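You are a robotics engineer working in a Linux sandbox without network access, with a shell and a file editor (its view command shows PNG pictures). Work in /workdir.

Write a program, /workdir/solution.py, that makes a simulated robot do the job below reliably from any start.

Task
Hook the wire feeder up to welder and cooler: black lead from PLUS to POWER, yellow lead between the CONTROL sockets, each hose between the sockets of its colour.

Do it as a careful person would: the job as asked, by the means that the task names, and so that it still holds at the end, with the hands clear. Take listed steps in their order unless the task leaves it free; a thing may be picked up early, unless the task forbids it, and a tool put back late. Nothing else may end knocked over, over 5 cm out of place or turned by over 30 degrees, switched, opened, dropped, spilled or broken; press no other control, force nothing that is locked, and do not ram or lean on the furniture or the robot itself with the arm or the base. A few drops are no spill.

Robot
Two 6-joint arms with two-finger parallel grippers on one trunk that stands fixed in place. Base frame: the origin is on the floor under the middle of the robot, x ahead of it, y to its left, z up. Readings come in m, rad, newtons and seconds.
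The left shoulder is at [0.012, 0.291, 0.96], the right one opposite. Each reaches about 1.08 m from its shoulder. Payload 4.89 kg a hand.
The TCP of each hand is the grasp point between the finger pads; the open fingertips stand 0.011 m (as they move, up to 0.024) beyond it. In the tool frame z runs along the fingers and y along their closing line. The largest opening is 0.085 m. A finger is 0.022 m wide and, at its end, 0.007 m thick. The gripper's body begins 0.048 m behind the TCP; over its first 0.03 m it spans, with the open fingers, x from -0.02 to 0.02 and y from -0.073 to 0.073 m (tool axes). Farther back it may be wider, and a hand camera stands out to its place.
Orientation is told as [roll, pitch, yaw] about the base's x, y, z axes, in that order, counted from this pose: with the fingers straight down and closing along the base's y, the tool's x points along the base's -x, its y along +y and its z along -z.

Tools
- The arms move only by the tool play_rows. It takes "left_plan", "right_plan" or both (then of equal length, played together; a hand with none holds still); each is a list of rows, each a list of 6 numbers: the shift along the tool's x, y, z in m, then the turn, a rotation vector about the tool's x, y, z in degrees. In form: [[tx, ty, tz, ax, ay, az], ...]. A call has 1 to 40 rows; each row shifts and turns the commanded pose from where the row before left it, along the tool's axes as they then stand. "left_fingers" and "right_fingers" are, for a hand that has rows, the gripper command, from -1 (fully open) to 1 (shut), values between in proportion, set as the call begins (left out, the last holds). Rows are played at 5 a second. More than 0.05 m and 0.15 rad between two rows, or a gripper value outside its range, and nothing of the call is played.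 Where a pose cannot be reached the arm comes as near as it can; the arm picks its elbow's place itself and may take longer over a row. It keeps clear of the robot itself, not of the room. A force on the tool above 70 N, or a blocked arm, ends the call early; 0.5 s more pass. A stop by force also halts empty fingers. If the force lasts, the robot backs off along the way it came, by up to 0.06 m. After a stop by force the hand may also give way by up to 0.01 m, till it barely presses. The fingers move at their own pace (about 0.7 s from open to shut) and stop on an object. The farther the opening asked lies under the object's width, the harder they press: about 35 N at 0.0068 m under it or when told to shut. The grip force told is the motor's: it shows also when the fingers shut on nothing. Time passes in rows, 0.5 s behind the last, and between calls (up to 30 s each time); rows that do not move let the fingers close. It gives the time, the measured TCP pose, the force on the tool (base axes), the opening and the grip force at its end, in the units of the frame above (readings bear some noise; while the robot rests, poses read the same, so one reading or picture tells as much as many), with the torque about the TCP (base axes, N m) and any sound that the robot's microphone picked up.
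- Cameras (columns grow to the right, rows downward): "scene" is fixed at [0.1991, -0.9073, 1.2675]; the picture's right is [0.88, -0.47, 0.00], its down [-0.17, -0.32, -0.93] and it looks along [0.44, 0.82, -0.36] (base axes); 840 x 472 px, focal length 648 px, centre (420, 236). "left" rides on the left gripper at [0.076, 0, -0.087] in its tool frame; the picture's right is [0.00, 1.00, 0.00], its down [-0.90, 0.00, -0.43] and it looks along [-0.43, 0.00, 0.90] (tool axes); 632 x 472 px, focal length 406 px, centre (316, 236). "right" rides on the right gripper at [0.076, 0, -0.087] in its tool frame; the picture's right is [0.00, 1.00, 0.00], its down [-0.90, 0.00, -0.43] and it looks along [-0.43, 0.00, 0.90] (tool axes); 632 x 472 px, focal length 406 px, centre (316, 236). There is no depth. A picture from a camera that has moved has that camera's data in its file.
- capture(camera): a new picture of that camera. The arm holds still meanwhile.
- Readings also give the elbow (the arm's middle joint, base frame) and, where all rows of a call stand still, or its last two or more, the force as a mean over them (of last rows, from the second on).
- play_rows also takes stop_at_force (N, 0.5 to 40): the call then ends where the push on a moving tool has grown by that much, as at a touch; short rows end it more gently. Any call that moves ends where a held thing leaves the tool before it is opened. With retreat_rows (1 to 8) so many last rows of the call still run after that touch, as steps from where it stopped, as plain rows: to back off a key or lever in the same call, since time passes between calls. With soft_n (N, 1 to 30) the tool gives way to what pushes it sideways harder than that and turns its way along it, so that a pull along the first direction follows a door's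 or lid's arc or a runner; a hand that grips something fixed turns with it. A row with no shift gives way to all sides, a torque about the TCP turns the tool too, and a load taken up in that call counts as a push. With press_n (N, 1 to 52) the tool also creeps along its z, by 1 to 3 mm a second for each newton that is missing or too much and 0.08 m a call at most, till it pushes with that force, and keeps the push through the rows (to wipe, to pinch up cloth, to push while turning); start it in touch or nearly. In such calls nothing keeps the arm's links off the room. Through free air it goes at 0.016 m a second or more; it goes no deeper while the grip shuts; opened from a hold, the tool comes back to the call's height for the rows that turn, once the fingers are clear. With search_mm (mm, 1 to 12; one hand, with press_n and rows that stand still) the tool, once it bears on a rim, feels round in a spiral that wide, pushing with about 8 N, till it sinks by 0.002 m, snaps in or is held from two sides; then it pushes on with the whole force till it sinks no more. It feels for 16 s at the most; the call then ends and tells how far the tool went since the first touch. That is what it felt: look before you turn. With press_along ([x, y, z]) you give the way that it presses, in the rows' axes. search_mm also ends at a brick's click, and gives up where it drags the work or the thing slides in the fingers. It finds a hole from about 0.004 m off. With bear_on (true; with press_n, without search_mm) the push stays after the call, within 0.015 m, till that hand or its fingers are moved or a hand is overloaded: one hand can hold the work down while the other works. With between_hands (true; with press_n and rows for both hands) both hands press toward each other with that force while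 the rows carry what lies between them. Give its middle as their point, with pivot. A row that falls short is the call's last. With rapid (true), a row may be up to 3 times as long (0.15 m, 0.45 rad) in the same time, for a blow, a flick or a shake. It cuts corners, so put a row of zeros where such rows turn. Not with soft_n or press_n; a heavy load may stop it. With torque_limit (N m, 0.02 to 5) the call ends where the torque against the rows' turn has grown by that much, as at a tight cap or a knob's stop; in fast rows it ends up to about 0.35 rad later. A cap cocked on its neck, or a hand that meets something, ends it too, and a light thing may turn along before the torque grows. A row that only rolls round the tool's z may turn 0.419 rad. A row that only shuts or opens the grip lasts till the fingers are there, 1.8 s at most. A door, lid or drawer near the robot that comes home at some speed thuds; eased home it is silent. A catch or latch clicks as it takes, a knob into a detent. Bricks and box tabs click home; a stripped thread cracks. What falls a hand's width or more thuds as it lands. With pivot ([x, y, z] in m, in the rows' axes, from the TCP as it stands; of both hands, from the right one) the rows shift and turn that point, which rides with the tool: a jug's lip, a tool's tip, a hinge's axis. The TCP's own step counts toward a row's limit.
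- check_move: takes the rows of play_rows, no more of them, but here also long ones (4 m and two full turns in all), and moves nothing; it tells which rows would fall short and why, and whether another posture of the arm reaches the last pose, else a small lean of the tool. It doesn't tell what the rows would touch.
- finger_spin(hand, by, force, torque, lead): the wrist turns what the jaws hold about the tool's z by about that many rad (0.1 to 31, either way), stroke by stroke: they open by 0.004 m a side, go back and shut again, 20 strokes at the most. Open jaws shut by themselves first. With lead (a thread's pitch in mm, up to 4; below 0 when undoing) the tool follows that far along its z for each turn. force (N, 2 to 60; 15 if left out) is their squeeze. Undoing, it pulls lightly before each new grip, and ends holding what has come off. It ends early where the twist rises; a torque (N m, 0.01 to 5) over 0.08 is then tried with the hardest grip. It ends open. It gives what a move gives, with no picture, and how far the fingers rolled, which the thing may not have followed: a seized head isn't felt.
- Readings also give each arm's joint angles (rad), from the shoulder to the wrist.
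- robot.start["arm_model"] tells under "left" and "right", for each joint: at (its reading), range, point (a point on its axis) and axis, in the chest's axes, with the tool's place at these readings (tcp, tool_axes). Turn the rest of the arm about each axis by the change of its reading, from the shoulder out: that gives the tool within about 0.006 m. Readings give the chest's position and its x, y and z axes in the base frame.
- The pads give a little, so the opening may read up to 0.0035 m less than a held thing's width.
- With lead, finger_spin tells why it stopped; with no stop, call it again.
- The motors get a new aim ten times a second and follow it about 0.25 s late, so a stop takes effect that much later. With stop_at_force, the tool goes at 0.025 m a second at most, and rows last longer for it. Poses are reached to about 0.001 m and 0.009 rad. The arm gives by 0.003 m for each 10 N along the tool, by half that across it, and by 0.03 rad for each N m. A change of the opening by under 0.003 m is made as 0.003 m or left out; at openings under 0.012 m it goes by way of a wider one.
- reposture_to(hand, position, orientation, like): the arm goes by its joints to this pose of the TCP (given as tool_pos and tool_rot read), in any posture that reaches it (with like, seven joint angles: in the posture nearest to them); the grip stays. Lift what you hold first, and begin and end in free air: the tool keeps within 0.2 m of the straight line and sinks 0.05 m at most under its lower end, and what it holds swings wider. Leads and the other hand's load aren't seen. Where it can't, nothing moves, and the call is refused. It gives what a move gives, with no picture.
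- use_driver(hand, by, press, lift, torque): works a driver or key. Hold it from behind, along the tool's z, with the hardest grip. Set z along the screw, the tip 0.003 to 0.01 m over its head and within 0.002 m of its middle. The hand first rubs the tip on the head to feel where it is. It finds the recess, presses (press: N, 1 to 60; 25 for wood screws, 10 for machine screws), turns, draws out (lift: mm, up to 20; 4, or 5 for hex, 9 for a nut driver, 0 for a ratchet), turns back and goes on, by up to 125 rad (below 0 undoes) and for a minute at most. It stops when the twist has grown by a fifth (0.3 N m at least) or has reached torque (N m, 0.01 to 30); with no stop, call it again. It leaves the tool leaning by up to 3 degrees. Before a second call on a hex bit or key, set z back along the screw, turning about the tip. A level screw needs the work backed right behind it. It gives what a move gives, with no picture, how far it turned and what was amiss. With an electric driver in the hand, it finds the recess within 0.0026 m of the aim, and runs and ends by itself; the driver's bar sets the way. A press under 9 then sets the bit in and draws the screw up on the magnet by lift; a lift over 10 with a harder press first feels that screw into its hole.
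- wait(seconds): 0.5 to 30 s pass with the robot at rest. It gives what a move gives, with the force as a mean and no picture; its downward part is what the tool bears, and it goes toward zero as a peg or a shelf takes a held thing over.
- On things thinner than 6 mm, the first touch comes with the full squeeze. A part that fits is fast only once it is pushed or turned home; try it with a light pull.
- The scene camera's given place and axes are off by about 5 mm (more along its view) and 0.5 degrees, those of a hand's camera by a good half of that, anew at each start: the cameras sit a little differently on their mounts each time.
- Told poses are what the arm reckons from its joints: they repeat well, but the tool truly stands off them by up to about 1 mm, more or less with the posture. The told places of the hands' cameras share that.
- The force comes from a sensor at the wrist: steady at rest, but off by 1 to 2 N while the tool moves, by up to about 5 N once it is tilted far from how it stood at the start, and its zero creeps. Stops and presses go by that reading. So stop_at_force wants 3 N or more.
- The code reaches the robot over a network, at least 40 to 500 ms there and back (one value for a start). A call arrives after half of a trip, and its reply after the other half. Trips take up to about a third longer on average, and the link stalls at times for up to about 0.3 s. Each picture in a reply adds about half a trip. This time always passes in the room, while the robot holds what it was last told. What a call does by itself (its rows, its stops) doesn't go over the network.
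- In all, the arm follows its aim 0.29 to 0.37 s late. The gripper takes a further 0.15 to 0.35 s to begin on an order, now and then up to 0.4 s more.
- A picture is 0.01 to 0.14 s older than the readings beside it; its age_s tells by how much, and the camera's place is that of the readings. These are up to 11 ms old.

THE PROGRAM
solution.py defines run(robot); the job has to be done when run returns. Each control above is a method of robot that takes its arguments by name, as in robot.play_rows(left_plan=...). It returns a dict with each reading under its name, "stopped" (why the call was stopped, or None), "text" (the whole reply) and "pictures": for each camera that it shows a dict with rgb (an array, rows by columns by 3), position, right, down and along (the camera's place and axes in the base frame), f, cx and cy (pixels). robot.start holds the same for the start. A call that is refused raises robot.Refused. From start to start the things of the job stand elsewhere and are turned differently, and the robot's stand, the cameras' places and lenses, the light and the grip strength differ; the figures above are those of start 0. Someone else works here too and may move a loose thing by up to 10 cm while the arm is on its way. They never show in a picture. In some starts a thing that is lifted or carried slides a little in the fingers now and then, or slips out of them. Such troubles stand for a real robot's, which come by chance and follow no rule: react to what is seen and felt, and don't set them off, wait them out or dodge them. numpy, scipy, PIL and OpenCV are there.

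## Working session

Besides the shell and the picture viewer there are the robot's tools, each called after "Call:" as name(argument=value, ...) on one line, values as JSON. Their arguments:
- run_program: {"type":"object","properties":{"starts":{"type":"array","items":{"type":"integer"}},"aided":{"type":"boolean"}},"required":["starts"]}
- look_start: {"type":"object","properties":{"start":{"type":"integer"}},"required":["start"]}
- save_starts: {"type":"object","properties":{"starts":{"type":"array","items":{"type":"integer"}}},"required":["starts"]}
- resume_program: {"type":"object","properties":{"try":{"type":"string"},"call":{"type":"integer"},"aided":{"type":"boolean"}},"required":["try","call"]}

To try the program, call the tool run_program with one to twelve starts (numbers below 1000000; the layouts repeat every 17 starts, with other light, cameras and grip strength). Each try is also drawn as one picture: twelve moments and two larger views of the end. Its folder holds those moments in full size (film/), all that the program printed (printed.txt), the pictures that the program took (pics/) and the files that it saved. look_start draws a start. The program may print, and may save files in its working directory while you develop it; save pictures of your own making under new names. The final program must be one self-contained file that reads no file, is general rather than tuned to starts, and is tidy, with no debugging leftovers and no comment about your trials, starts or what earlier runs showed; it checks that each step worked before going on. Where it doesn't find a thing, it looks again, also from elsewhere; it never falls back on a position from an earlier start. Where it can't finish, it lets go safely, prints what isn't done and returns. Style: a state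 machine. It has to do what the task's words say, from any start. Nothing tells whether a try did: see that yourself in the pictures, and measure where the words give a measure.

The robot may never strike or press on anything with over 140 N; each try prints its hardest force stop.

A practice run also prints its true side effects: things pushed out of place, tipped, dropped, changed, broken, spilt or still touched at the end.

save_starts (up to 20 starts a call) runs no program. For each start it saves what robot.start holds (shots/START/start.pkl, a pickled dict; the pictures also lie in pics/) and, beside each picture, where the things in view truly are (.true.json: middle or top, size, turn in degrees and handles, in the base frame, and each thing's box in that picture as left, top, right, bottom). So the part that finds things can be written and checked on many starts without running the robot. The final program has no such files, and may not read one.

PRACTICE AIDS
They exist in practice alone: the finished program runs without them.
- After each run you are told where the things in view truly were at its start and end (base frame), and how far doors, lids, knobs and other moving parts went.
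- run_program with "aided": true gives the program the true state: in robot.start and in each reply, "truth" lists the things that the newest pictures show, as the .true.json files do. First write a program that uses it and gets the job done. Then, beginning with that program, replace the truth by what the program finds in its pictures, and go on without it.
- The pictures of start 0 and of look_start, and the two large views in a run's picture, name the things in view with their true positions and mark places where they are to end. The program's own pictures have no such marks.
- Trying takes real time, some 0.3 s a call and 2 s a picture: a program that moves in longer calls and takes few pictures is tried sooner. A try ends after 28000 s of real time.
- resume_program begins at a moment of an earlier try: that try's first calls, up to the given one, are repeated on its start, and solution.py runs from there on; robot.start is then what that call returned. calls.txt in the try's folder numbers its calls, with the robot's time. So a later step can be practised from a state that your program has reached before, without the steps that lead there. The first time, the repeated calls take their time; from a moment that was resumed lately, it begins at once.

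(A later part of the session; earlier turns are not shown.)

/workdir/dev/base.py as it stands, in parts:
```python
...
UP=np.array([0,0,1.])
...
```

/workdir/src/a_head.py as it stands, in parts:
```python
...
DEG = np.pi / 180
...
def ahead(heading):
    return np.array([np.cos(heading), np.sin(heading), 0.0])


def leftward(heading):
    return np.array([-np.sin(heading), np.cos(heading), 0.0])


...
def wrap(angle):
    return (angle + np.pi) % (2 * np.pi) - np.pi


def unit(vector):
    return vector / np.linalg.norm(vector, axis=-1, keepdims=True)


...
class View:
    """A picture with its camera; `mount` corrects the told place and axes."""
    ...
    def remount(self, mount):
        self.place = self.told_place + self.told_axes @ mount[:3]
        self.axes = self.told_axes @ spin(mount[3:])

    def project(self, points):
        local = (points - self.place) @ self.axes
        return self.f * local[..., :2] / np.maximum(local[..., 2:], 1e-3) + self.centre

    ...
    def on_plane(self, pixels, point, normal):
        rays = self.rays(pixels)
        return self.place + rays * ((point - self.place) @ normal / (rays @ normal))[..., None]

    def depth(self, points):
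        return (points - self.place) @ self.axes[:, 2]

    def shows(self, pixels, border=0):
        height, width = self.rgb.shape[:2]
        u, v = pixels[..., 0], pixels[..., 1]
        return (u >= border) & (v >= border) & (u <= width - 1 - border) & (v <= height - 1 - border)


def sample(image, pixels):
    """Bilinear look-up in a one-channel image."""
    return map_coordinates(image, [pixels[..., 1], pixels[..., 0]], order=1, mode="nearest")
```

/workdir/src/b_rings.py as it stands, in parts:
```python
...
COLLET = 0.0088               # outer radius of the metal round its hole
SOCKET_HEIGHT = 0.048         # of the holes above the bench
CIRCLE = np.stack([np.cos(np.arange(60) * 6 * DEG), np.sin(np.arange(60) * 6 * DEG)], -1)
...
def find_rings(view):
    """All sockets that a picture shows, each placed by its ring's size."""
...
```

```bash
cd /workdir; cat > dev/t_ba.py <<'E'
import pickle,sys,time
exec(open('src/a_head.py').read()+open('src/b_rings.py').read())
for run,sel in (('005_start3',lambda t:t.startswith(('panel','scan'))),('005_start3',lambda t:t.startswith(('panel'))),('002_start0',lambda t:True)):
    log=pickle.load(open(f'runs/{run}/log.pkl','rb'))
    obs=[];S=[]
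    for e in log:
        t,r=e[:2]
        if not r['pictures'] or not sel(t): continue
        v=View(r['pictures']['right'])
        for q in find_rings(v):
            k=[i for i,s in enumerate(S) if np.linalg.norm(s-q.centre)<0.025]
            if not k: S.append(q.centre); k=[len(S)-1]
            obs.append((v,k[0],(q.centre-v.told_place)@v.told_axes))
    def res(p):
        out=[]
        for v,k,loc in obs:
            v.remount(p[:6]); l=(p[7+3*k:10+3*k]-v.place)@v.axes
            sig=np.hypot(0.0003,0.3*l[2]/v.f)
            out.append(np.r_[(l[:2]/l[2]-loc[:2]/loc[2])*l[2]/sig,(l[2]-loc[2]*(1+p[6]))/(0.0005+0.02*l[2]**2)])
        return np.r_[np.concatenate(out),p[:3]/0.003,p[3:6]/0.006,p[6]/0.02]
    r=least_squares(res,np.r_[np.zeros(7),np.ravel(S)],loss='soft_l1',x_scale='jac')
    cov=np.linalg.inv(r.jac.T@r.jac)
    print(run,len(obs),'t mm',(r.x[:3]*1e3).round(2),'rot deg',(r.x[3:6]/DEG).round(2),'scale',r.x[6].round(4),'sd',(np.sqrt(np.diag(cov))[:7]*1e3).round(2),'rms',r.fun[:-7].reshape(-1,3).std(0).round(2))
    X=r.x[7:].reshape(-1,3); X=X[np.argsort(-X[:,1])]; print((X*1e3).round(1).tolist(), (np.linalg.norm(np.diff(X,axis=0),axis=1)*1e3).round(1))
    print('lateral at 0.125',(r.x[0]+r.x[4]*0.125)*1e3)
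E
python3 dev/t_ba.py
cat > dev/t_col.py <<'E'
import pickle,json
exec(open('src/a_head.py').read())
np.set_printoptions(linewidth=200,suppress=True)
for s in range(17):
    d=pickle.load(open(f'shots/{s}/start.pkl','rb')); v=View(d['pictures']['right'])
    th=json.load(open(f'shots/{s}/pics/000_right.true.json'))['things']; out={}
    for t in th:
        if 'plug' in t['name']:
            h=(t['yaw']+90)*DEG; c=np.array(t['centre'])
            for nm,pts in ((t['name'][:3],c-ahead(h)*np.linspace(0.0,0.012,8)[:,None]),('tab',c-0.0*ahead(h)+leftward(h)*np.r_[0.018:0.03:4j,-0.03:-0.018:4j][:,None])):
                px=v.project(pts)
                if v.shows(px,3).all() and (px[:,1]<290).all(): out.setdefault(nm,[]).append(np.stack([sample(v.rgb[...,k],px) for k in range(3)],-1))
    print(s,' '.join(f"{k}{np.median(np.concatenate(o),0).round().astype(int)}" for k,o in sorted(out.items())))
E
python3 dev/t_col.py
```

```text
005_start3 79 t mm [1.64 0.22 0.17] rot deg [ 0.38  0.03 -0.08] scale 0.0023 sd [0.21 2.06 2.17 0.4  0.35 0.35 1.08] rms [0.22 0.29 0.28]
[[574.7, 45.8, 784.6], [619.9, 0.6, 784.5], [665.0, -44.8, 784.4], [719.3, -110.0, 784.4], [757.7, -150.7, 784.5], [796.2, -191.4, 784.5], [834.8, -232.0, 784.3], [934.8, -296.5, 784.3], [989.5, -354.8, 784.2]] [ 63.9  64.   84.9  56.   56.   56.  119.   79.9]
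lateral at 0.125 1.7025163904280884
005_start3 57 t mm [ 1.59 -0.    0.09] rot deg [ 0.36  0.01 -0.09] scale 0.0028 sd [0.28 2.06 2.18 0.77 0.56 0.43 1.17] rms [0.2  0.29 0.19]
[[574.8, 45.7, 784.4], [619.9, 0.4, 784.4], [665.0, -44.9, 784.4], [719.3, -110.2, 784.4], [757.7, -150.9, 784.5], [796.2, -191.6, 784.5], [834.8, -232.2, 784.3], [934.8, -296.7, 784.3], [989.5, -355.0, 784.2]] [ 64.   64.   84.9  56.   56.   56.  119.   79.9]
lateral at 0.125 1.61351390075088
002_start0 44 t mm [-2.03 -2.21 -0.47] rot deg [0.01 0.08 0.09] scale 0.0055 sd [0.79 0.56 0.36 0.99 0.65 0.72 1.46] rms [0.32 0.34 0.29]
[[540.8, 88.1, 786.1], [586.1, 42.7, 786.1], [631.4, -2.7, 786.2], [713.0, -57.6, 786.3], [751.5, -98.3, 786.3], [790.2, -139.0, 786.2], [828.4, -179.9, 786.4], [917.7, -245.3, 786.1], [965.8, -309.5, 786.2]] [ 64.1  64.2  98.4  56.   56.1  55.9 110.8  80.1]
lateral at 0.125 -1.8685343903871428
0 bla[75 67 56] tab[191 149 103] yel[254 231  93]
1 bla[95 82 70] tab[247 200 146] yel[255 255 196]
2 blu[119 154 230] tab[209 167 120] yel[245 232 141]
3 bla[74 74 73] tab[191 166 136] yel[248 242 103]
4 bla[70 61 48] blu[ 56  88 165] red[197  45  29] tab[166 127  81] yel[234 203  60]
5 blu[ 80 103 175] tab[162 121  80] yel[249 221  83]
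6 bla[85 74 63] yel[249 229 104]
7 blu[89 73 84] red[211  44  29] tab[176 139  94] yel[214 170  29]
8 bla[79 68 56] blu[ 76  96 154] tab[149 110  69] yel[236 201  75]
9 blu[ 70 119 212]
10 blu[ 54  94 193] tab[182 140 103] yel[225 192  50]
11 blu[133 166 231] tab[201 158 108] yel[251 243 133]
12 blu[ 38  55 117] tab[167 119  82] yel[210 156  16]
13 blu[113 153 228] red[239 101  82] tab[208 167 119] yel[254 253 150]
14 blu[114 149 234] tab[212 164 115] yel[255 255 124]
15 
16 blu[ 89 126 202] red[208  78  65] tab[163 133  97] yel[219 204  91]
```

```bash
cd /workdir; cat > dev/t_feat.py <<'E'
import pickle,json
exec(open('src/a_head.py').read())
def ramp(x,a,b): return np.clip((x-a)/(b-a),0,1)
def maps(rgb):
    im=cv2.GaussianBlur(rgb.astype('f4'),(0,0),0.8); R,G,B=im[...,0],im[...,1],im[...,2]; M=im.max(2)+10
    y=(G-(R+B)/2)/M; w=(R-B)/M
    t=(abs(y)<0.05)&(w>0.15)&(M>90)
    y0,w0,M0=np.median(y[t]),np.median(w[t]),np.median(M[t])
    yel=ramp(y-y0,0.04,0.10); red=ramp(y0-y,0.12,0.2)*(w>0); blu=ramp(-w,0.1,0.25)
    bla=ramp(w0-w,0.05,0.15)*ramp(M/M0,0.7,0.55)*(1-blu)
    return yel,red,blu,bla,(y0,w0,M0)
fs=['shots/1/raw_right.png','shots/12/raw_right.png','runs/005_start3/pics/056_right.png','runs/002_start0/pics/048_right.png','runs/003_start0/pics/015_right.png','runs/003_start0/pics/133_right.png']
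rows=[]
for f in fs:
    im=cv2.imread(f); yel,red,blu,bla,t=maps(im[...,::-1]); print(f,np.round(t,2))
    o=np.ones(im.shape)*0.6
    for m,c in ((yel,(0,1,1)),(red,(0,0,1)),(blu,(1,0,0)),(bla,(0,0,0))): o=o*(1-m[...,None])+m[...,None]*np.array(c)
    rows.append(np.hstack([im,(o*255).astype('u1')]))
cv2.imwrite('view/a.png',cv2.resize(np.vstack([np.hstack(rows[i:i+2]) for i in (0,2,4)]),None,fx=0.72,fy=0.72,interpolation=cv2.INTER_AREA))
E
python3 dev/t_feat.py
```

```text
shots/1/raw_right.png [2.0000e-02 3.5000e-01 2.3195e+02]
shots/12/raw_right.png [-1.0000e-02  4.1000e-01  1.7914e+02]
runs/005_start3/pics/056_right.png [2.0000e-02 3.0000e-01 1.7045e+02]
runs/002_start0/pics/048_right.png [1.0000e-02 4.7000e-01 1.7876e+02]
runs/003_start0/pics/015_right.png [1.0000e-02 5.0000e-01 2.0094e+02]
runs/003_start0/pics/133_right.png [1.0000e-02 4.5000e-01 2.0247e+02]
```

View /workdir/view/a.png

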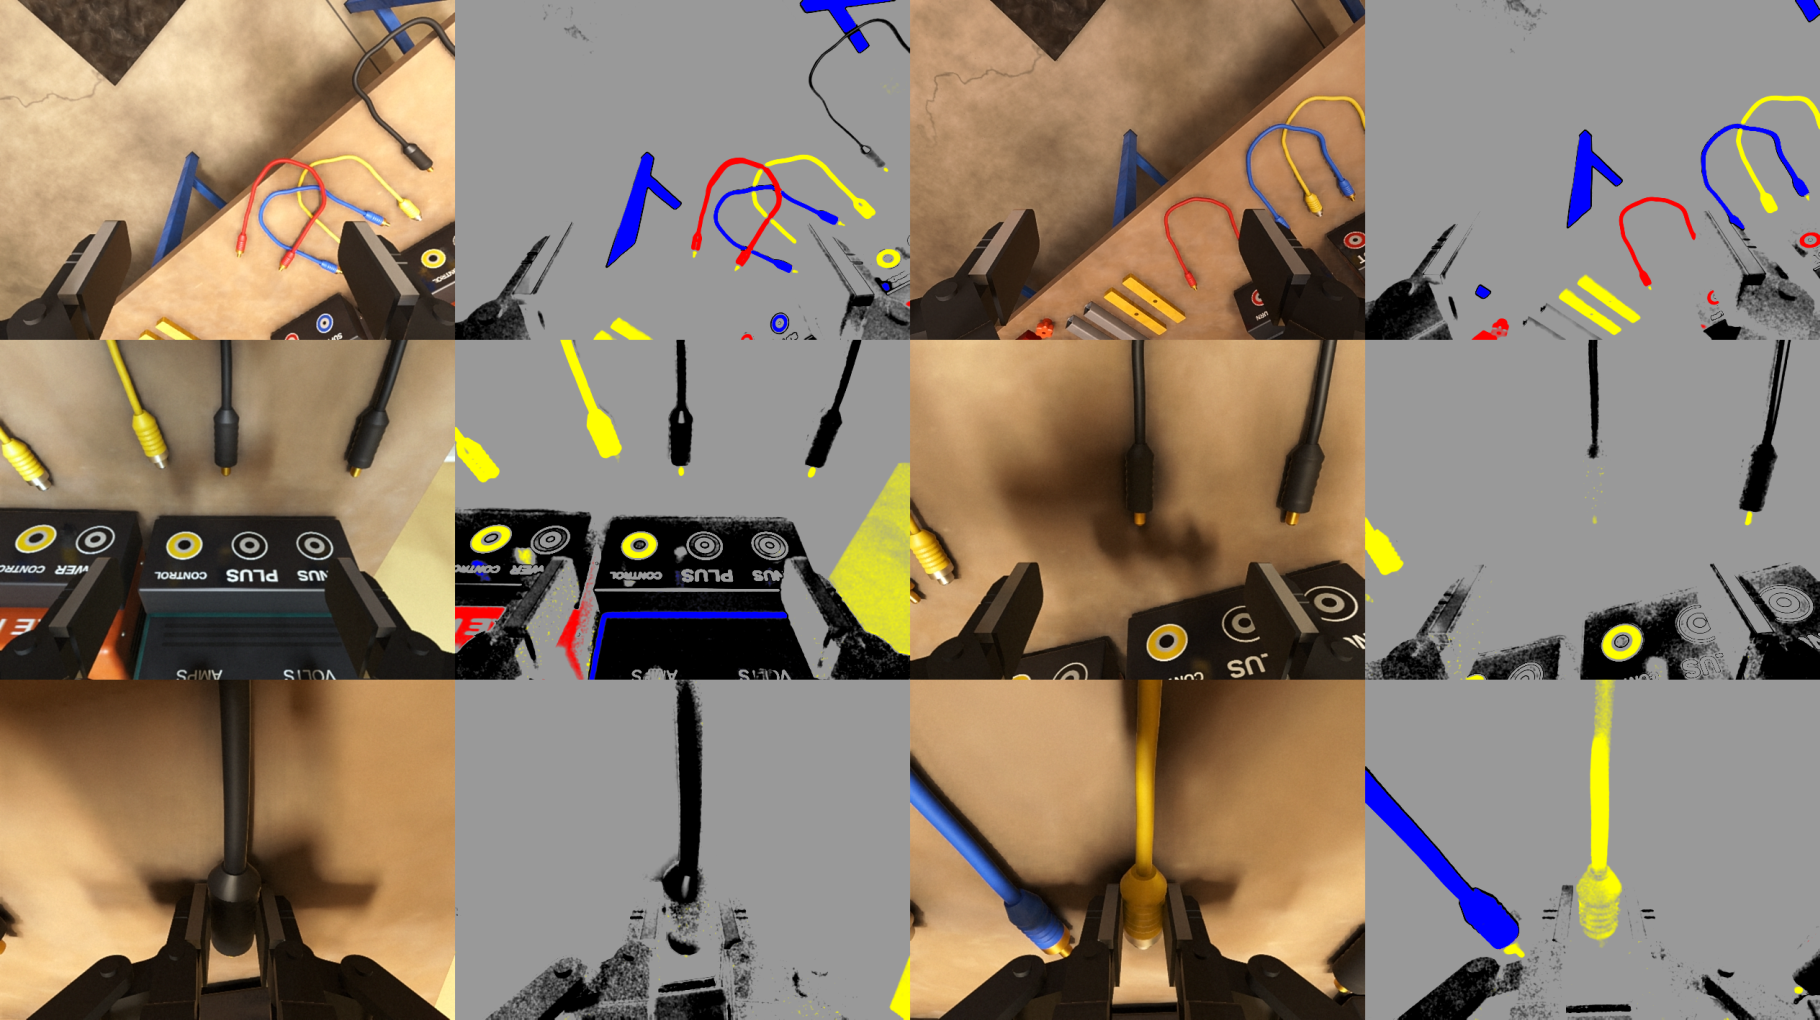

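```bash
cd /workdir; sed -i 's/^SOCKET_HEIGHT = 0.048 /SOCKET_HEIGHT = 0.045 /' src/b_rings.py; cat > src/c_plugs.py <<'E'
# ---------------------------------------------------------------- seeing leads

@dataclass(frozen=True)
class Shape:
    """A plug's profile; lengths are counted back from the tip of its pin."""
    pin: float                # where the pin ends and the body begins
    front: float              # where the coloured sleeve begins
    shoulder: float           # where the sleeve starts to taper
    length: float
    radius: float
    neck: float               # radius at the taper's end
    cable: float              # radius of the cable
    grip: float               # best place for the pads


HOSE = Shape(0.014, 0.021, 0.044, 0.052, 0.0078, 0.0049, 0.0035, 0.032)
SHAPES = {"black": Shape(0.013, 0.0135, 0.056, 0.064, 0.0103, 0.0050, 0.0040, 0.036),
          "yellow": Shape(0.010, 0.017, 0.0445, 0.052, 0.0093, 0.0043, 0.0030, 0.030),
          "blue": HOSE, "red": HOSE}
FINGER_ROW = 278              # the hand's own fingers show below this picture row


@dataclass
class Plug:
    colour: str
    middle: np.ndarray        # the point of its axis at shape.grip
    heading: float
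    pitch: float = 0.0        # above zero with the pin raised
    score: float = 0.0

    @property
    def shape(self):
        return SHAPES[self.colour]

    @property
    def axes(self):
        """Columns: toward the pin, to the left, up."""
        forward = ahead(self.heading) * np.cos(self.pitch) + UP * np.sin(self.pitch)
        left = leftward(self.heading)
        return np.column_stack([forward, left, np.cross(forward, left)])

    def at(self, station):
        return self.middle + np.multiply.outer(self.shape.grip - np.asarray(station), self.axes[:, 0])

    def moved(self, change):
        """Shifted forward, left and up, and turned in heading and pitch."""
        shift = change[0] * ahead(self.heading) + change[1] * leftward(self.heading) + change[2] * UP
        return replace(self, middle=self.middle + shift, heading=self.heading + change[3], pitch=self.pitch + change[4])


def ramp(value, zero, one):
    return np.clip((value - zero) / (one - zero), 0, 1)


def disc(radius):
    size = 2 * max(1, int(round(radius))) + 1
    return cv2.getStructuringElement(cv2.MORPH_ELLIPSE, (size, size))


class BenchView(View):
    """A view of the bench that tells, pixel by pixel, which lead it shows."""

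    def __init__(self, picture, mount, bench_z, solids=()):
        super().__init__(picture, mount)
        self.bench_z = bench_z
        self.open = np.ones(self.rgb.shape[:2], np.uint8)
        self.open[FINGER_ROW:] = 0
        for corners in solids:
            self.hide(corners)
        smooth = cv2.GaussianBlur(self.rgb, (0, 0), 0.7)
        red, green, blue = cv2.split(smooth)
        top = smooth.max(2) + 10
        greenish, warm = (green - (red + blue) / 2) / top, (red - blue) / top
        bench = (self.open > 0) & (abs(greenish) < 0.05) & (warm > 0.15) & (top > 70)
        if bench.sum() > 500:
            greenish -= np.median(greenish[bench])
        self.leads = {
            "yellow": np.maximum(ramp(greenish, 0.04, 0.10),
                                 ramp(blue / (green + 1), 0.33, 0.22) * ramp(greenish, -0.01, 0.03) * ramp(top, 50, 70)),
            "red": ramp(-greenish, 0.11, 0.19) * (warm > 0),
            "blue": ramp(-warm, 0.05, 0.2)}
        self.leads["black"] = self.blackness(red, blue)
        self.edges = {"yellow": 2.2 * (green - (red + blue) / 2), "red": red - 1.4 * green,
                      "blue": blue - 0.5 * red - 0.3 * green,
                      "black": -22 * np.sqrt(np.maximum(red - 0.5 * blue, 1))}

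    def hide(self, corners):
        corners = corners[self.depth(corners) > 0.02]
        if len(corners) >= 3:
            outline = cv2.convexHull(np.clip(self.project(corners), -5000, 5000).astype(np.int32))
            cv2.fillConvexPoly(self.open, outline, 0)

    def blackness(self, red, blue):
        """Black is darker and less warm than the bench beside it; a shadow is darker but warmer."""
        reach = self.depth(self.on_plane(self.centre * [1, 0.6], self.bench_z * UP, UP))
        kernel = disc(0.016 * self.f / max(reach, 0.12) / 2)
        coloured = np.maximum.reduce(list(self.leads.values()))
        coloured = cv2.dilate(coloured, disc(1.5))

        def beside(channel):
            small = cv2.resize(channel * (1 - coloured), None, fx=0.5, fy=0.5, interpolation=cv2.INTER_AREA)
            return cv2.resize(cv2.morphologyEx(small, cv2.MORPH_CLOSE, kernel), channel.shape[::-1])

        bench_red, bench_blue = beside(red), beside(blue)
        darker = ramp((red - 0.5 * blue + 5) / (np.maximum(bench_red - 0.5 * bench_blue, 0) + 5), 0.72, 0.55)
        cooler = cv2.GaussianBlur((bench_red - bench_blue) / (bench_red + 1) - (red - blue) / (red + 1), (0, 0), 0.8)
        return darker * ramp(cooler, -0.03, 0.05) * (1 - coloured)

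    def sees(self, pixels):
        return self.shows(pixels, 1) & (sample(self.open, pixels) > 0)

    def lead_at(self, colour, points, unseen):
        pixels = self.project(points)
        return np.where(self.sees(pixels), sample(self.leads[colour], pixels), unseen)


def plug_scores(view, colour, middles, headings):
    """How much like a plug each middle (rows) and heading (columns) looks, 1 at best."""
    shape = SHAPES[colour]
    forward = np.stack([np.cos(headings), np.sin(headings), 0 * headings], -1)[None, :, None]
    middles = middles[:, None, None]
    across = unit(np.cross(forward, middles - view.place))

    def mean(stations, offsets, unseen):
        station, offset = (g.reshape(-1, 1) for g in np.meshgrid(stations, offsets))
        return view.lead_at(colour, middles + (shape.grip - station) * forward + offset * across, unseen).mean(-1)

    sleeve = np.linspace(shape.front + 0.002, shape.shoulder - 0.001, 5)
    r = shape.radius
    body = np.minimum(mean(sleeve, [-0.72 * r, 0], 0.4), mean(sleeve, [0.72 * r, 0], 0.4))
    flanks = mean(sleeve, [-r - 0.0035, r + 0.0035], 0.3)
    nose = mean([shape.front - 0.011], [-0.8 * r, 0.8 * r], 0.3)
    tail = shape.length + np.array([0.004, 0.010, 0.016])
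    cable = mean(tail, [0], 0.5)
    neck = mean(tail + 0.004, [-0.9 * r, 0.9 * r], 0.3)
    return (body - 0.7 * flanks - 0.4 * nose + 0.35 * cable - 0.4 * neck) / 1.35


def spot_plugs(view, colour):
    """Likely plugs of one colour that lie on the bench, the best first."""
    shape = SHAPES[colour]
    rows, columns = np.nonzero((view.leads[colour] * view.open)[::2, ::2] > 0.5)
    middles = view.on_plane(2.0 * np.column_stack([columns, rows]), (view.bench_z + shape.radius) * UP, UP)
    middles = middles[(view.depth(middles) > 0.05) & (view.depth(middles) < 0.7)]
    middles = middles[np.unique(np.round(middles[:, :2] / 0.002), axis=0, return_index=True)[1]]
    around = middles[:, None] + np.pad(CIRCLE[::5], ((0, 0), (0, 1))) * shape.radius * 0.75
    filled = view.lead_at(colour, around, 0.4).mean(1)
    wider = view.lead_at(colour, middles[:, None] + (around - middles[:, None]) * 2.4, 0.3).mean(1)
    order = np.argsort(0.5 * wider - filled)[:900]
    middles = middles[order[filled[order] > 0.55]]
    if not len(middles):
        return []
    headings = np.arange(0, 360, 7.5) * DEG
    scores = plug_scores(view, colour, middles, headings)
    plugs = []
    for k in np.argsort(-scores.max(1)):
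        if scores[k].max() < 0.5 or len(plugs) == 5:
            break
        if all(np.linalg.norm(middles[k] - p.middle) > 0.02 for p in plugs):
            plugs.append(Plug(colour, middles[k], wrap(headings[scores[k].argmax()]), 0.0, scores[k].max()))
    return plugs


def outline_of(view, plug):
    """Points on the outline of the sleeve (in the plug's axes) and the outline's normals (in the picture)."""
    shape = plug.shape
    rims = [(shape.front, shape.radius), (shape.shoulder, shape.radius), (shape.length, shape.neck)]
    local = np.concatenate([np.column_stack([np.full(len(CIRCLE), shape.grip - s), CIRCLE * r]) for s, r in rims])
    pixels = view.project(plug.middle + local @ plug.axes.T)
    hull = cv2.convexHull(pixels.astype(np.float32), returnPoints=False)[:, 0]
    hull = np.r_[hull, hull[0]]
    run = np.r_[0, np.cumsum(np.linalg.norm(np.diff(pixels[hull], axis=0), axis=1))]
    steps = np.linspace(0, run[-1], 90, endpoint=False)
    points = np.column_stack([np.interp(steps, run, local[hull, k]) for k in range(3)])
    flat = view.project(plug.middle + points @ plug.axes.T)
    normals = unit(np.roll(flat, -1, 0) - np.roll(flat, 1, 0))[:, ::-1] * [1, -1]
    normals *= np.sign(((flat - flat.mean(0)) * normals).sum(1))[:, None]
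    cable = view.project(plug.at(shape.length + np.arange(0, 0.014, 0.001)))
    free = cKDTree(cable).query(flat)[0] > (shape.cable + 0.0015) * view.f / view.depth(plug.middle)
    return points[free], normals[free]


def trace_outline(view, plug, reach, in_hand):
    """Outline points, their normals and the colour edges found along these within `reach`."""
    points, normals = outline_of(view, plug)
    flat = view.project(plug.middle + points @ plug.axes.T)
    span = max(2.0, reach * view.f / view.depth(plug.middle))
    offsets = np.arange(-span - 2, span + 2, 0.2)
    values = sample(view.edges[plug.colour], flat[:, None] + normals[:, None] * offsets[:, None])
    fall = -gaussian_filter1d(values, 4, axis=1, order=1, mode="nearest") / 0.2
    best = (fall * np.exp(-0.5 * (offsets / span) ** 2)).argmax(1)
    strength = fall[np.arange(len(best)), best]
    visible = view.shows(flat, 3) if in_hand else view.sees(flat)
    good = visible & (strength > 3) & (abs(offsets[best]) < span)
    found = flat + normals * offsets[best][:, None]
    return points[good], normals[good], found[good], ramp(strength[good], 1, 12), len(points)


def fit_plug(views, plug, spread, reaches=(0.005, 0.003, 0.0015, 0.001), in_hand=False):
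    """Fits a plug's outline in all views. `spread` is how far it may differ from `plug`, in the
    terms of Plug.moved. The score is the share of the outline that matches, in the worst view."""
    def misses(p, view, points, normals, found):
        fitted = plug.moved(p)
        return ((view.project(fitted.middle + points @ fitted.axes.T) - found) * normals).sum(1) + p[5]

    def residuals(p):
        edges = [misses(p, view, *trace[:3]) * trace[3] for view, trace in zip(views, traces)]
        return np.concatenate(edges + [2.0 * p / spread])

    def soft_edges(squares):
        """A Cauchy loss for the edges, a plain one for the expected pose."""
        grown = 1 + squares
        loss = np.array([np.log(grown), 1 / grown, -1 / grown ** 2])
        loss[:, -6:] = [squares[-6:], np.ones(6), np.zeros(6)]
        return loss

    spread, p = np.r_[spread, 0.5], np.zeros(6)
    for reach in reaches:
        traces = [trace_outline(view, plug.moved(p), reach, in_hand) for view in views]
        p = least_squares(residuals, p, loss=soft_edges, f_scale=max(0.6, reach * 700), x_scale=spread, max_nfev=15).x
    share = min((abs(misses(p, view, *trace[:3])) < 1.5).sum() / trace[4] for view, trace in zip(views, traces))
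    return replace(plug.moved(p), score=share)


ON_BENCH = np.array([0.01, 0.01, 0.0005, 20 * DEG, 1 * DEG])


def find_plugs(view, colour):
    """The loose plugs of one colour that a view shows, the clearest first."""
    plugs = []
    for guess in spot_plugs(view, colour):
        plug = fit_plug([view], guess, ON_BENCH)
        likeness = plug_scores(view, colour, plug.middle[None], np.array([plug.heading]))[0, 0]
        if plug.score > 0.4 and max(likeness, guess.score) + plug.score > 1.2:
            plugs.append(replace(plug, score=(likeness + plug.score) / 2))
    plugs.sort(key=lambda p: -p.score)
    return [p for k, p in enumerate(plugs) if all(np.linalg.norm(p.middle - q.middle) > 0.012 for q in plugs[:k])]


E
cat > dev/t_plugs.py <<'E'
import pickle,json,time,sys
exec(''.join(open(f'src/{f}.py').read() for f in ('a_head','b_rings','c_plugs')))
def true_plugs(th):
    out=[]
    for t in th:
        if 'plug' in t['name']:
            c=t['name'].split()[0]; h=(t['yaw']+90)*DEG
            out.append(Plug(c,np.array(t['centre'])+ahead(h)*(SHAPES[c].length/2-SHAPES[c].grip),h,(90-t['tilt'])*DEG))
    return out
def check(tag,v,th):
    T=true_plugs(th); s=[]; t0=time.time()
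    for c in SHAPES:
        P=find_plugs(v,c); used=set()
        for t in T:
            if t.colour!=c: continue
            m=[i for i,p in enumerate(P) if np.linalg.norm(p.middle-t.middle)<0.015]
            if m:
                p=P[m[0]]; used.add(m[0]); e=(p.middle-t.middle)@t.axes*1e3
                s.append(f"{c[:3]} {p.score:.2f}({e[0]:.0f},{e[1]:.0f},{wrap(p.heading-t.heading)/DEG:.0f})")
            elif v.sees(v.project(t.at([0,0.07]))).all(): s.append(f'MISS {c}')
        for i,p in enumerate(P):
            if i not in used: s.append(f'FALSE {c} {p.score:.2f} {v.project(p.middle).round()}')
    print(tag,'%.1fs'%(time.time()-t0),' '.join(s))
if __name__=='__main__':
  for s in range(17):
    d=pickle.load(open(f'shots/{s}/start.pkl','rb'))
    for c in ('right','left'):
        check(f'{s}{c[0]}',BenchView(d['pictures'][c],None,0.74),json.load(open(f'shots/{s}/pics/000_{c}.true.json'))['things'])
  for run in ('002_start0','005_start3'):
    for e in pickle.load(open(f'runs/{run}/log.pkl','rb')):
        t,r=e[:2]
        if 'right' in r['pictures'] and ('high' in t or 'low' in t or 'look' in t or t.endswith('_0')): check(t,BenchView(r['pictures']['right'],None,0.74),r['truth'])
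E
python3 dev/t_plugs.py
```

```text
0r 0.6s bla 0.88(1,-0,1) yel 0.88(4,0,-0) FALSE blue 0.88 [505.  34.] FALSE blue 0.85 [264. 258.] FALSE blue 0.83 [248. 222.]
0l 0.6s MISS black MISS black yel 1.00(-1,2,-0) FALSE yellow 0.55 [395. 160.] FALSE yellow 0.53 [ 47. 207.] blu 1.00(-2,3,-1)
1r 0.6s bla 0.79(2,1,0) FALSE blue 0.85 [561.  58.] FALSE blue 0.81 [265. 227.] FALSE blue 0.79 [541.  29.] FALSE blue 0.68 [287. 268.] FALSE red 0.58 [377. 229.] FALSE red 0.55 [390. 225.] FALSE red 0.54 [435. 245.] FALSE red 0.49 [363. 247.]
1l 0.8s MISS black MISS black yel 0.98(-3,-3,-0) yel 0.73(-4,-3,-3) FALSE yellow 0.40 [423. 248.] FALSE yellow 0.29 [410. 260.] blu 1.00(-6,-2,-0) FALSE red 0.52 [ 18. 159.] FALSE red 0.50 [ 42. 260.] FALSE red 0.43 [ 45. 240.]
2r 0.3s yel 0.99(-2,-0,-1) blu 1.00(-2,0,0) FALSE blue 0.85 [306. 228.] FALSE blue 0.72 [282. 189.] FALSE blue 0.66 [512. 234.]
2l 0.6s yel 1.00(4,2,-0) yel 0.99(4,3,-1) FALSE yellow 0.49 [379.  68.] FALSE blue 0.48 [367.  71.] FALSE red 0.59 [173. 257.]
3r 0.5s bla 0.96(-1,-3,0) FALSE black 0.69 [591. 162.] yel 1.00(-0,-2,-1) FALSE blue 0.81 [234. 223.] FALSE blue 0.80 [243. 254.] FALSE blue 0.76 [487.  22.] FALSE blue 0.57 [279. 258.] FALSE blue 0.54 [336. 251.]
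3l 0.6s MISS black bla 0.69(-3,-3,-1) yel 1.00(-4,-3,-1) yel 0.93(-5,-4,-1) FALSE yellow 0.57 [181. 172.]
4r 0.6s bla 0.82(-2,-3,0) bla 0.88(-2,-4,0) yel 1.00(2,-3,-1) yel 1.00(1,-4,0) FALSE yellow 0.64 [553. 158.] FALSE yellow 0.58 [463. 219.] blu 0.83(1,-5,-1) FALSE blue 0.86 [238. 199.] FALSE blue 0.79 [208. 252.] FALSE blue 0.78 [217. 241.] FALSE blue 0.71 [233. 212.] red 1.00(-0,-5,1) FALSE red 0.62 [223. 224.] FALSE red 0.56 [338. 199.] FALSE red 0.31 [219. 192.]
4l 0.8s MISS black bla 0.65(-3,-6,1) FALSE black 0.26 [183. 205.] yel 1.00(2,-6,-0) yel 1.00(2,-8,-0) FALSE yellow 0.68 [169. 247.] FALSE blue 0.62 [126. 219.] FALSE blue 0.41 [ 72. 199.] red 1.00(-1,-9,4) FALSE red 0.60 [ 76. 247.] FALSE red 0.45 [ 37. 220.]
5r 0.5s yel 1.00(2,0,-1) yel 1.00(1,0,-1) FALSE yellow 0.60 [603. 165.] blu 1.00(-0,-0,-1) FALSE blue 0.82 [268. 230.] FALSE blue 0.79 [257. 200.] FALSE blue 0.73 [456. 245.] FALSE red 0.64 [346. 246.] FALSE red 0.62 [276. 244.] FALSE red 0.60 [356. 264.]
5l 0.7s bla 0.66(2,-0,-0) yel 1.00(3,0,-0) yel 1.00(3,1,-0) FALSE yellow 0.44 [459. 238.] blu 1.00(3,2,-1)
6r 0.4s bla 0.89(-3,-2,1) FALSE black 0.58 [599. 131.] yel 1.00(-1,-0,0) FALSE yellow 0.70 [602. 221.] FALSE blue 0.88 [243. 221.] FALSE blue 0.85 [515.  20.] FALSE blue 0.81 [256. 254.]
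6l 0.5s MISS black MISS black yel 1.00(-3,-4,0) yel 1.00(-2,-6,0) FALSE yellow 0.62 [191. 191.] FALSE yellow 0.58 [124. 248.] blu 0.69(-2,-7,-3) FALSE blue 0.65 [ 77. 266.]
7r 0.6s yel 1.00(10,9,-1) yel 0.53(8,6,0) FALSE yellow 0.72 [598. 204.] blu 1.00(11,9,-0) FALSE blue 0.88 [328. 253.] FALSE blue 0.81 [599.  18.] FALSE blue 0.78 [309. 237.] FALSE blue 0.74 [291. 203.] red 1.00(10,5,2)
7l 0.5s bla 0.77(-1,-2,0) bla 0.77(-1,0,1) yel 1.00(1,-1,-1) FALSE yellow 0.59 [469. 232.] FALSE yellow 0.55 [155. 238.] FALSE yellow 0.52 [455. 218.] FALSE blue 0.45 [ 41. 255.] red 0.97(0,-2,5) FALSE red 0.60 [ 71. 260.] FALSE red 0.51 [ 30. 243.]
8r 0.8s MISS black yel 1.00(1,-1,-1) yel 1.00(1,-1,-0) FALSE yellow 0.61 [522. 204.] FALSE yellow 0.56 [584. 112.] blu 0.87(1,-1,-1) FALSE blue 0.78 [260. 183.] FALSE blue 0.64 [237. 233.] FALSE blue 0.60 [327. 232.] FALSE red 0.59 [374. 222.] FALSE red 0.51 [329. 220.] FALSE red 0.41 [399. 252.]
8l 0.7s yel 1.00(-1,-3,-0) yel 1.00(-1,-4,-0) FALSE yellow 0.55 [429. 247.] FALSE yellow 0.29 [459. 224.] FALSE blue 0.42 [465. 217.]
9r 0.5s blu 0.96(9,2,0) FALSE blue 0.86 [322. 237.] FALSE blue 0.74 [291. 193.] FALSE blue 0.72 [309. 224.]
9l 0.5s bla 0.82(-2,3,0) bla 0.78(-2,6,1) FALSE black 0.44 [197. 163.] yel 1.00(-1,2,0) yel 0.54(-2,1,1)
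10r 0.6s yel 0.85(-3,4,-1) yel 1.00(-3,3,-2) blu 1.00(-2,5,1) blu 1.00(-2,4,0) FALSE blue 0.86 [313. 208.] FALSE blue 0.69 [293. 175.] FALSE blue 0.58 [597. 258.] FALSE red 0.51 [373. 235.] FALSE red 0.41 [404. 252.]
10l 0.6s bla 0.69(1,-2,0) bla 0.66(-10,-0,1) yel 1.00(4,-1,-0) yel 1.00(5,0,1) FALSE yellow 0.67 [411. 185.] FALSE yellow 0.53 [ 66. 239.] blu 0.61(-8,-0,1) FALSE blue 0.57 [ 68. 213.]
11r 0.3s yel 1.00(-3,0,-0) FALSE yellow 0.55 [541. 248.] blu 1.00(-3,-2,-0) blu 1.00(-1,-1,-0) FALSE blue 0.85 [254. 204.] FALSE blue 0.84 [269. 237.] FALSE blue 0.58 [585. 203.]
11l 0.4s bla 0.76(-0,-3,-0) bla 0.80(0,-2,0) yel 1.00(-0,-5,2) FALSE yellow 0.66 [430. 253.] FALSE yellow 0.57 [206. 237.] FALSE yellow 0.56 [425. 243.] FALSE blue 0.64 [ 87. 258.] FALSE blue 0.55 [178. 235.] FALSE blue 0.53 [ 73. 226.]
12r 0.3s blu 1.00(-3,6,-0) FALSE blue 0.88 [346. 248.] FALSE blue 0.72 [304. 195.] FALSE blue 0.72 [335. 239.] FALSE blue 0.65 [602. 253.]
12l 0.4s bla 0.81(2,-2,0) bla 0.73(-2,-3,-1)
13r 0.5s yel 1.00(3,-0,-1) blu 1.00(2,-2,-0) FALSE blue 0.85 [305. 231.] FALSE blue 0.70 [281. 192.] red 1.00(3,-2,-0) FALSE red 0.54 [390. 185.] FALSE red 0.44 [353. 217.]
13l 0.4s bla 0.72(2,-1,0) bla 0.77(3,-2,0) yel 1.00(5,-3,-1) FALSE yellow 0.53 [223. 229.]
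14r 0.3s yel 1.00(4,-1,-1) FALSE yellow 0.73 [574. 199.] blu 1.00(5,-0,-0) FALSE blue 0.81 [265. 191.] FALSE blue 0.79 [277. 219.] FALSE blue 0.65 [236. 263.]
14l 0.3s bla 0.78(-3,2,0) bla 0.76(-3,1,1) yel 1.00(-3,1,-0) FALSE yellow 0.60 [239. 230.] FALSE blue 0.36 [ 31. 250.]
15r 0.3s FALSE blue 0.82 [252. 229.] FALSE blue 0.78 [530.  40.] FALSE blue 0.74 [267. 263.]
15l 0.4s bla 0.84(1,-0,0) bla 0.83(1,-0,0) FALSE black 0.66 [419. 241.] FALSE black 0.64 [396. 153.] yel 0.98(2,-2,-0) FALSE yellow 0.68 [288. 258.]
16r 0.5s yel 1.00(-1,1,-0) FALSE yellow 0.66 [540. 214.] blu 1.00(-1,1,0) FALSE blue 0.87 [299. 242.] FALSE blue 0.78 [275. 202.] FALSE blue 0.75 [524. 246.] FALSE blue 0.66 [554.  10.] FALSE red 0.59 [351. 232.] FALSE red 0.36 [335. 258.]
16l 0.5s MISS black bla 0.78(-0,2,-0) yel 1.00(-2,-1,-1) yel 1.00(-3,-3,-1) FALSE yellow 0.63 [133. 239.] FALSE yellow 0.56 [184. 167.] blu 0.61(-4,-5,-2) FALSE blue 0.64 [ 74. 205.] FALSE red 0.63 [ 17. 255.]
redhigh 0.3s blu 1.00(3,2,0) red 1.00(2,3,-0) red 1.00(2,2,0) FALSE red 0.53 [ 92. 161.]
redlow 0.2s blu 0.96(3,2,-0) red 0.60(2,2,0)
bluehigh 0.4s yel 1.00(1,4,1) FALSE yellow 0.63 [448.  91.] blu 1.00(3,4,-0) blu 1.00(3,3,1) FALSE blue 0.49 [547. 154.] FALSE blue 0.48 [324. 158.] red 1.00(1,3,-0) FALSE red 0.56 [206. 172.]
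bluelow 0.3s yel 0.93(0,4,-1) blu 0.61(1,3,0) red 0.55(1,3,0)
yellowhigh 0.3s yel 0.96(2,3,-1) yel 1.00(2,2,1) blu 1.00(2,2,0) blu 0.54(3,0,-2)
yellowlow 0.1s 
blackhigh 0.2s bla 0.74(1,0,-1) bla 0.65(3,2,1)
blacklow 0.0s 
panel0_0 0.7s bla 0.97(-1,-2,0) bla 0.98(-0,-1,-0) FALSE black 0.69 [402. 219.] FALSE black 0.67 [383. 209.] FALSE black 0.60 [425. 100.] yel 1.00(0,-1,-1) yel 0.98(0,-2,-0) FALSE yellow 0.60 [ 86. 126.] FALSE yellow 0.57 [210.  96.] FALSE blue 0.45 [ 37. 219.]
panel1_0 0.8s bla 0.81(-1,-3,-0) FALSE black 0.64 [221. 210.] FALSE black 0.57 [429. 206.] FALSE black 0.55 [213. 231.] FALSE black 0.47 [583. 210.] yel 1.00(1,-0,-0) yel 1.00(1,-1,-0) FALSE yellow 0.72 [498. 226.] blu 1.00(1,-1,-0) blu 1.00(1,-1,-0) FALSE blue 0.58 [274.  88.] red 0.91(0,-0,0) FALSE red 0.62 [75. 18.]
panel2_0 0.8s FALSE black 0.69 [ 38. 239.] FALSE black 0.66 [ 30. 227.] yel 0.71(2,1,-2) FALSE yellow 0.64 [ 41. 171.] FALSE yellow 0.62 [ 98. 171.] blu 1.00(2,-0,-1) blu 1.00(1,-0,-1) FALSE blue 0.60 [560.  88.] red 0.91(0,-0,0) red 0.99(0,-0,-1) FALSE red 0.58 [240.  33.]
lookblue plug 0.6s FALSE black 0.36 [274. 250.] yel 1.00(1,1,-1) yel 1.00(0,-0,-1) FALSE yellow 0.48 [594. 178.] blu 1.00(0,-1,-1) blu 1.00(-0,-0,-0)
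lookyellow plug 0.6s bla 0.80(-3,-3,1) bla 0.80(-2,-3,1) yel 1.00(-0,-1,-1) yel 1.00(-1,-1,-0) FALSE yellow 0.52 [ 98. 108.] FALSE yellow 0.51 [320. 110.] FALSE blue 0.49 [ 25. 234.]
topyellow plug 0.1s bla 0.51(-1,-3,-4) yel 0.91(-1,-0,-0)
lookblack plug 0.5s bla 0.78(-3,-3,1) bla 0.98(-1,-1,-0) FALSE black 0.59 [439. 257.] FALSE black 0.58 [126. 248.] FALSE black 0.53 [354. 257.] yel 1.00(-1,-1,-0) yel 0.92(-1,-2,-1) FALSE yellow 0.57 [190. 109.] FALSE yellow 0.56 [ 17. 154.]
```

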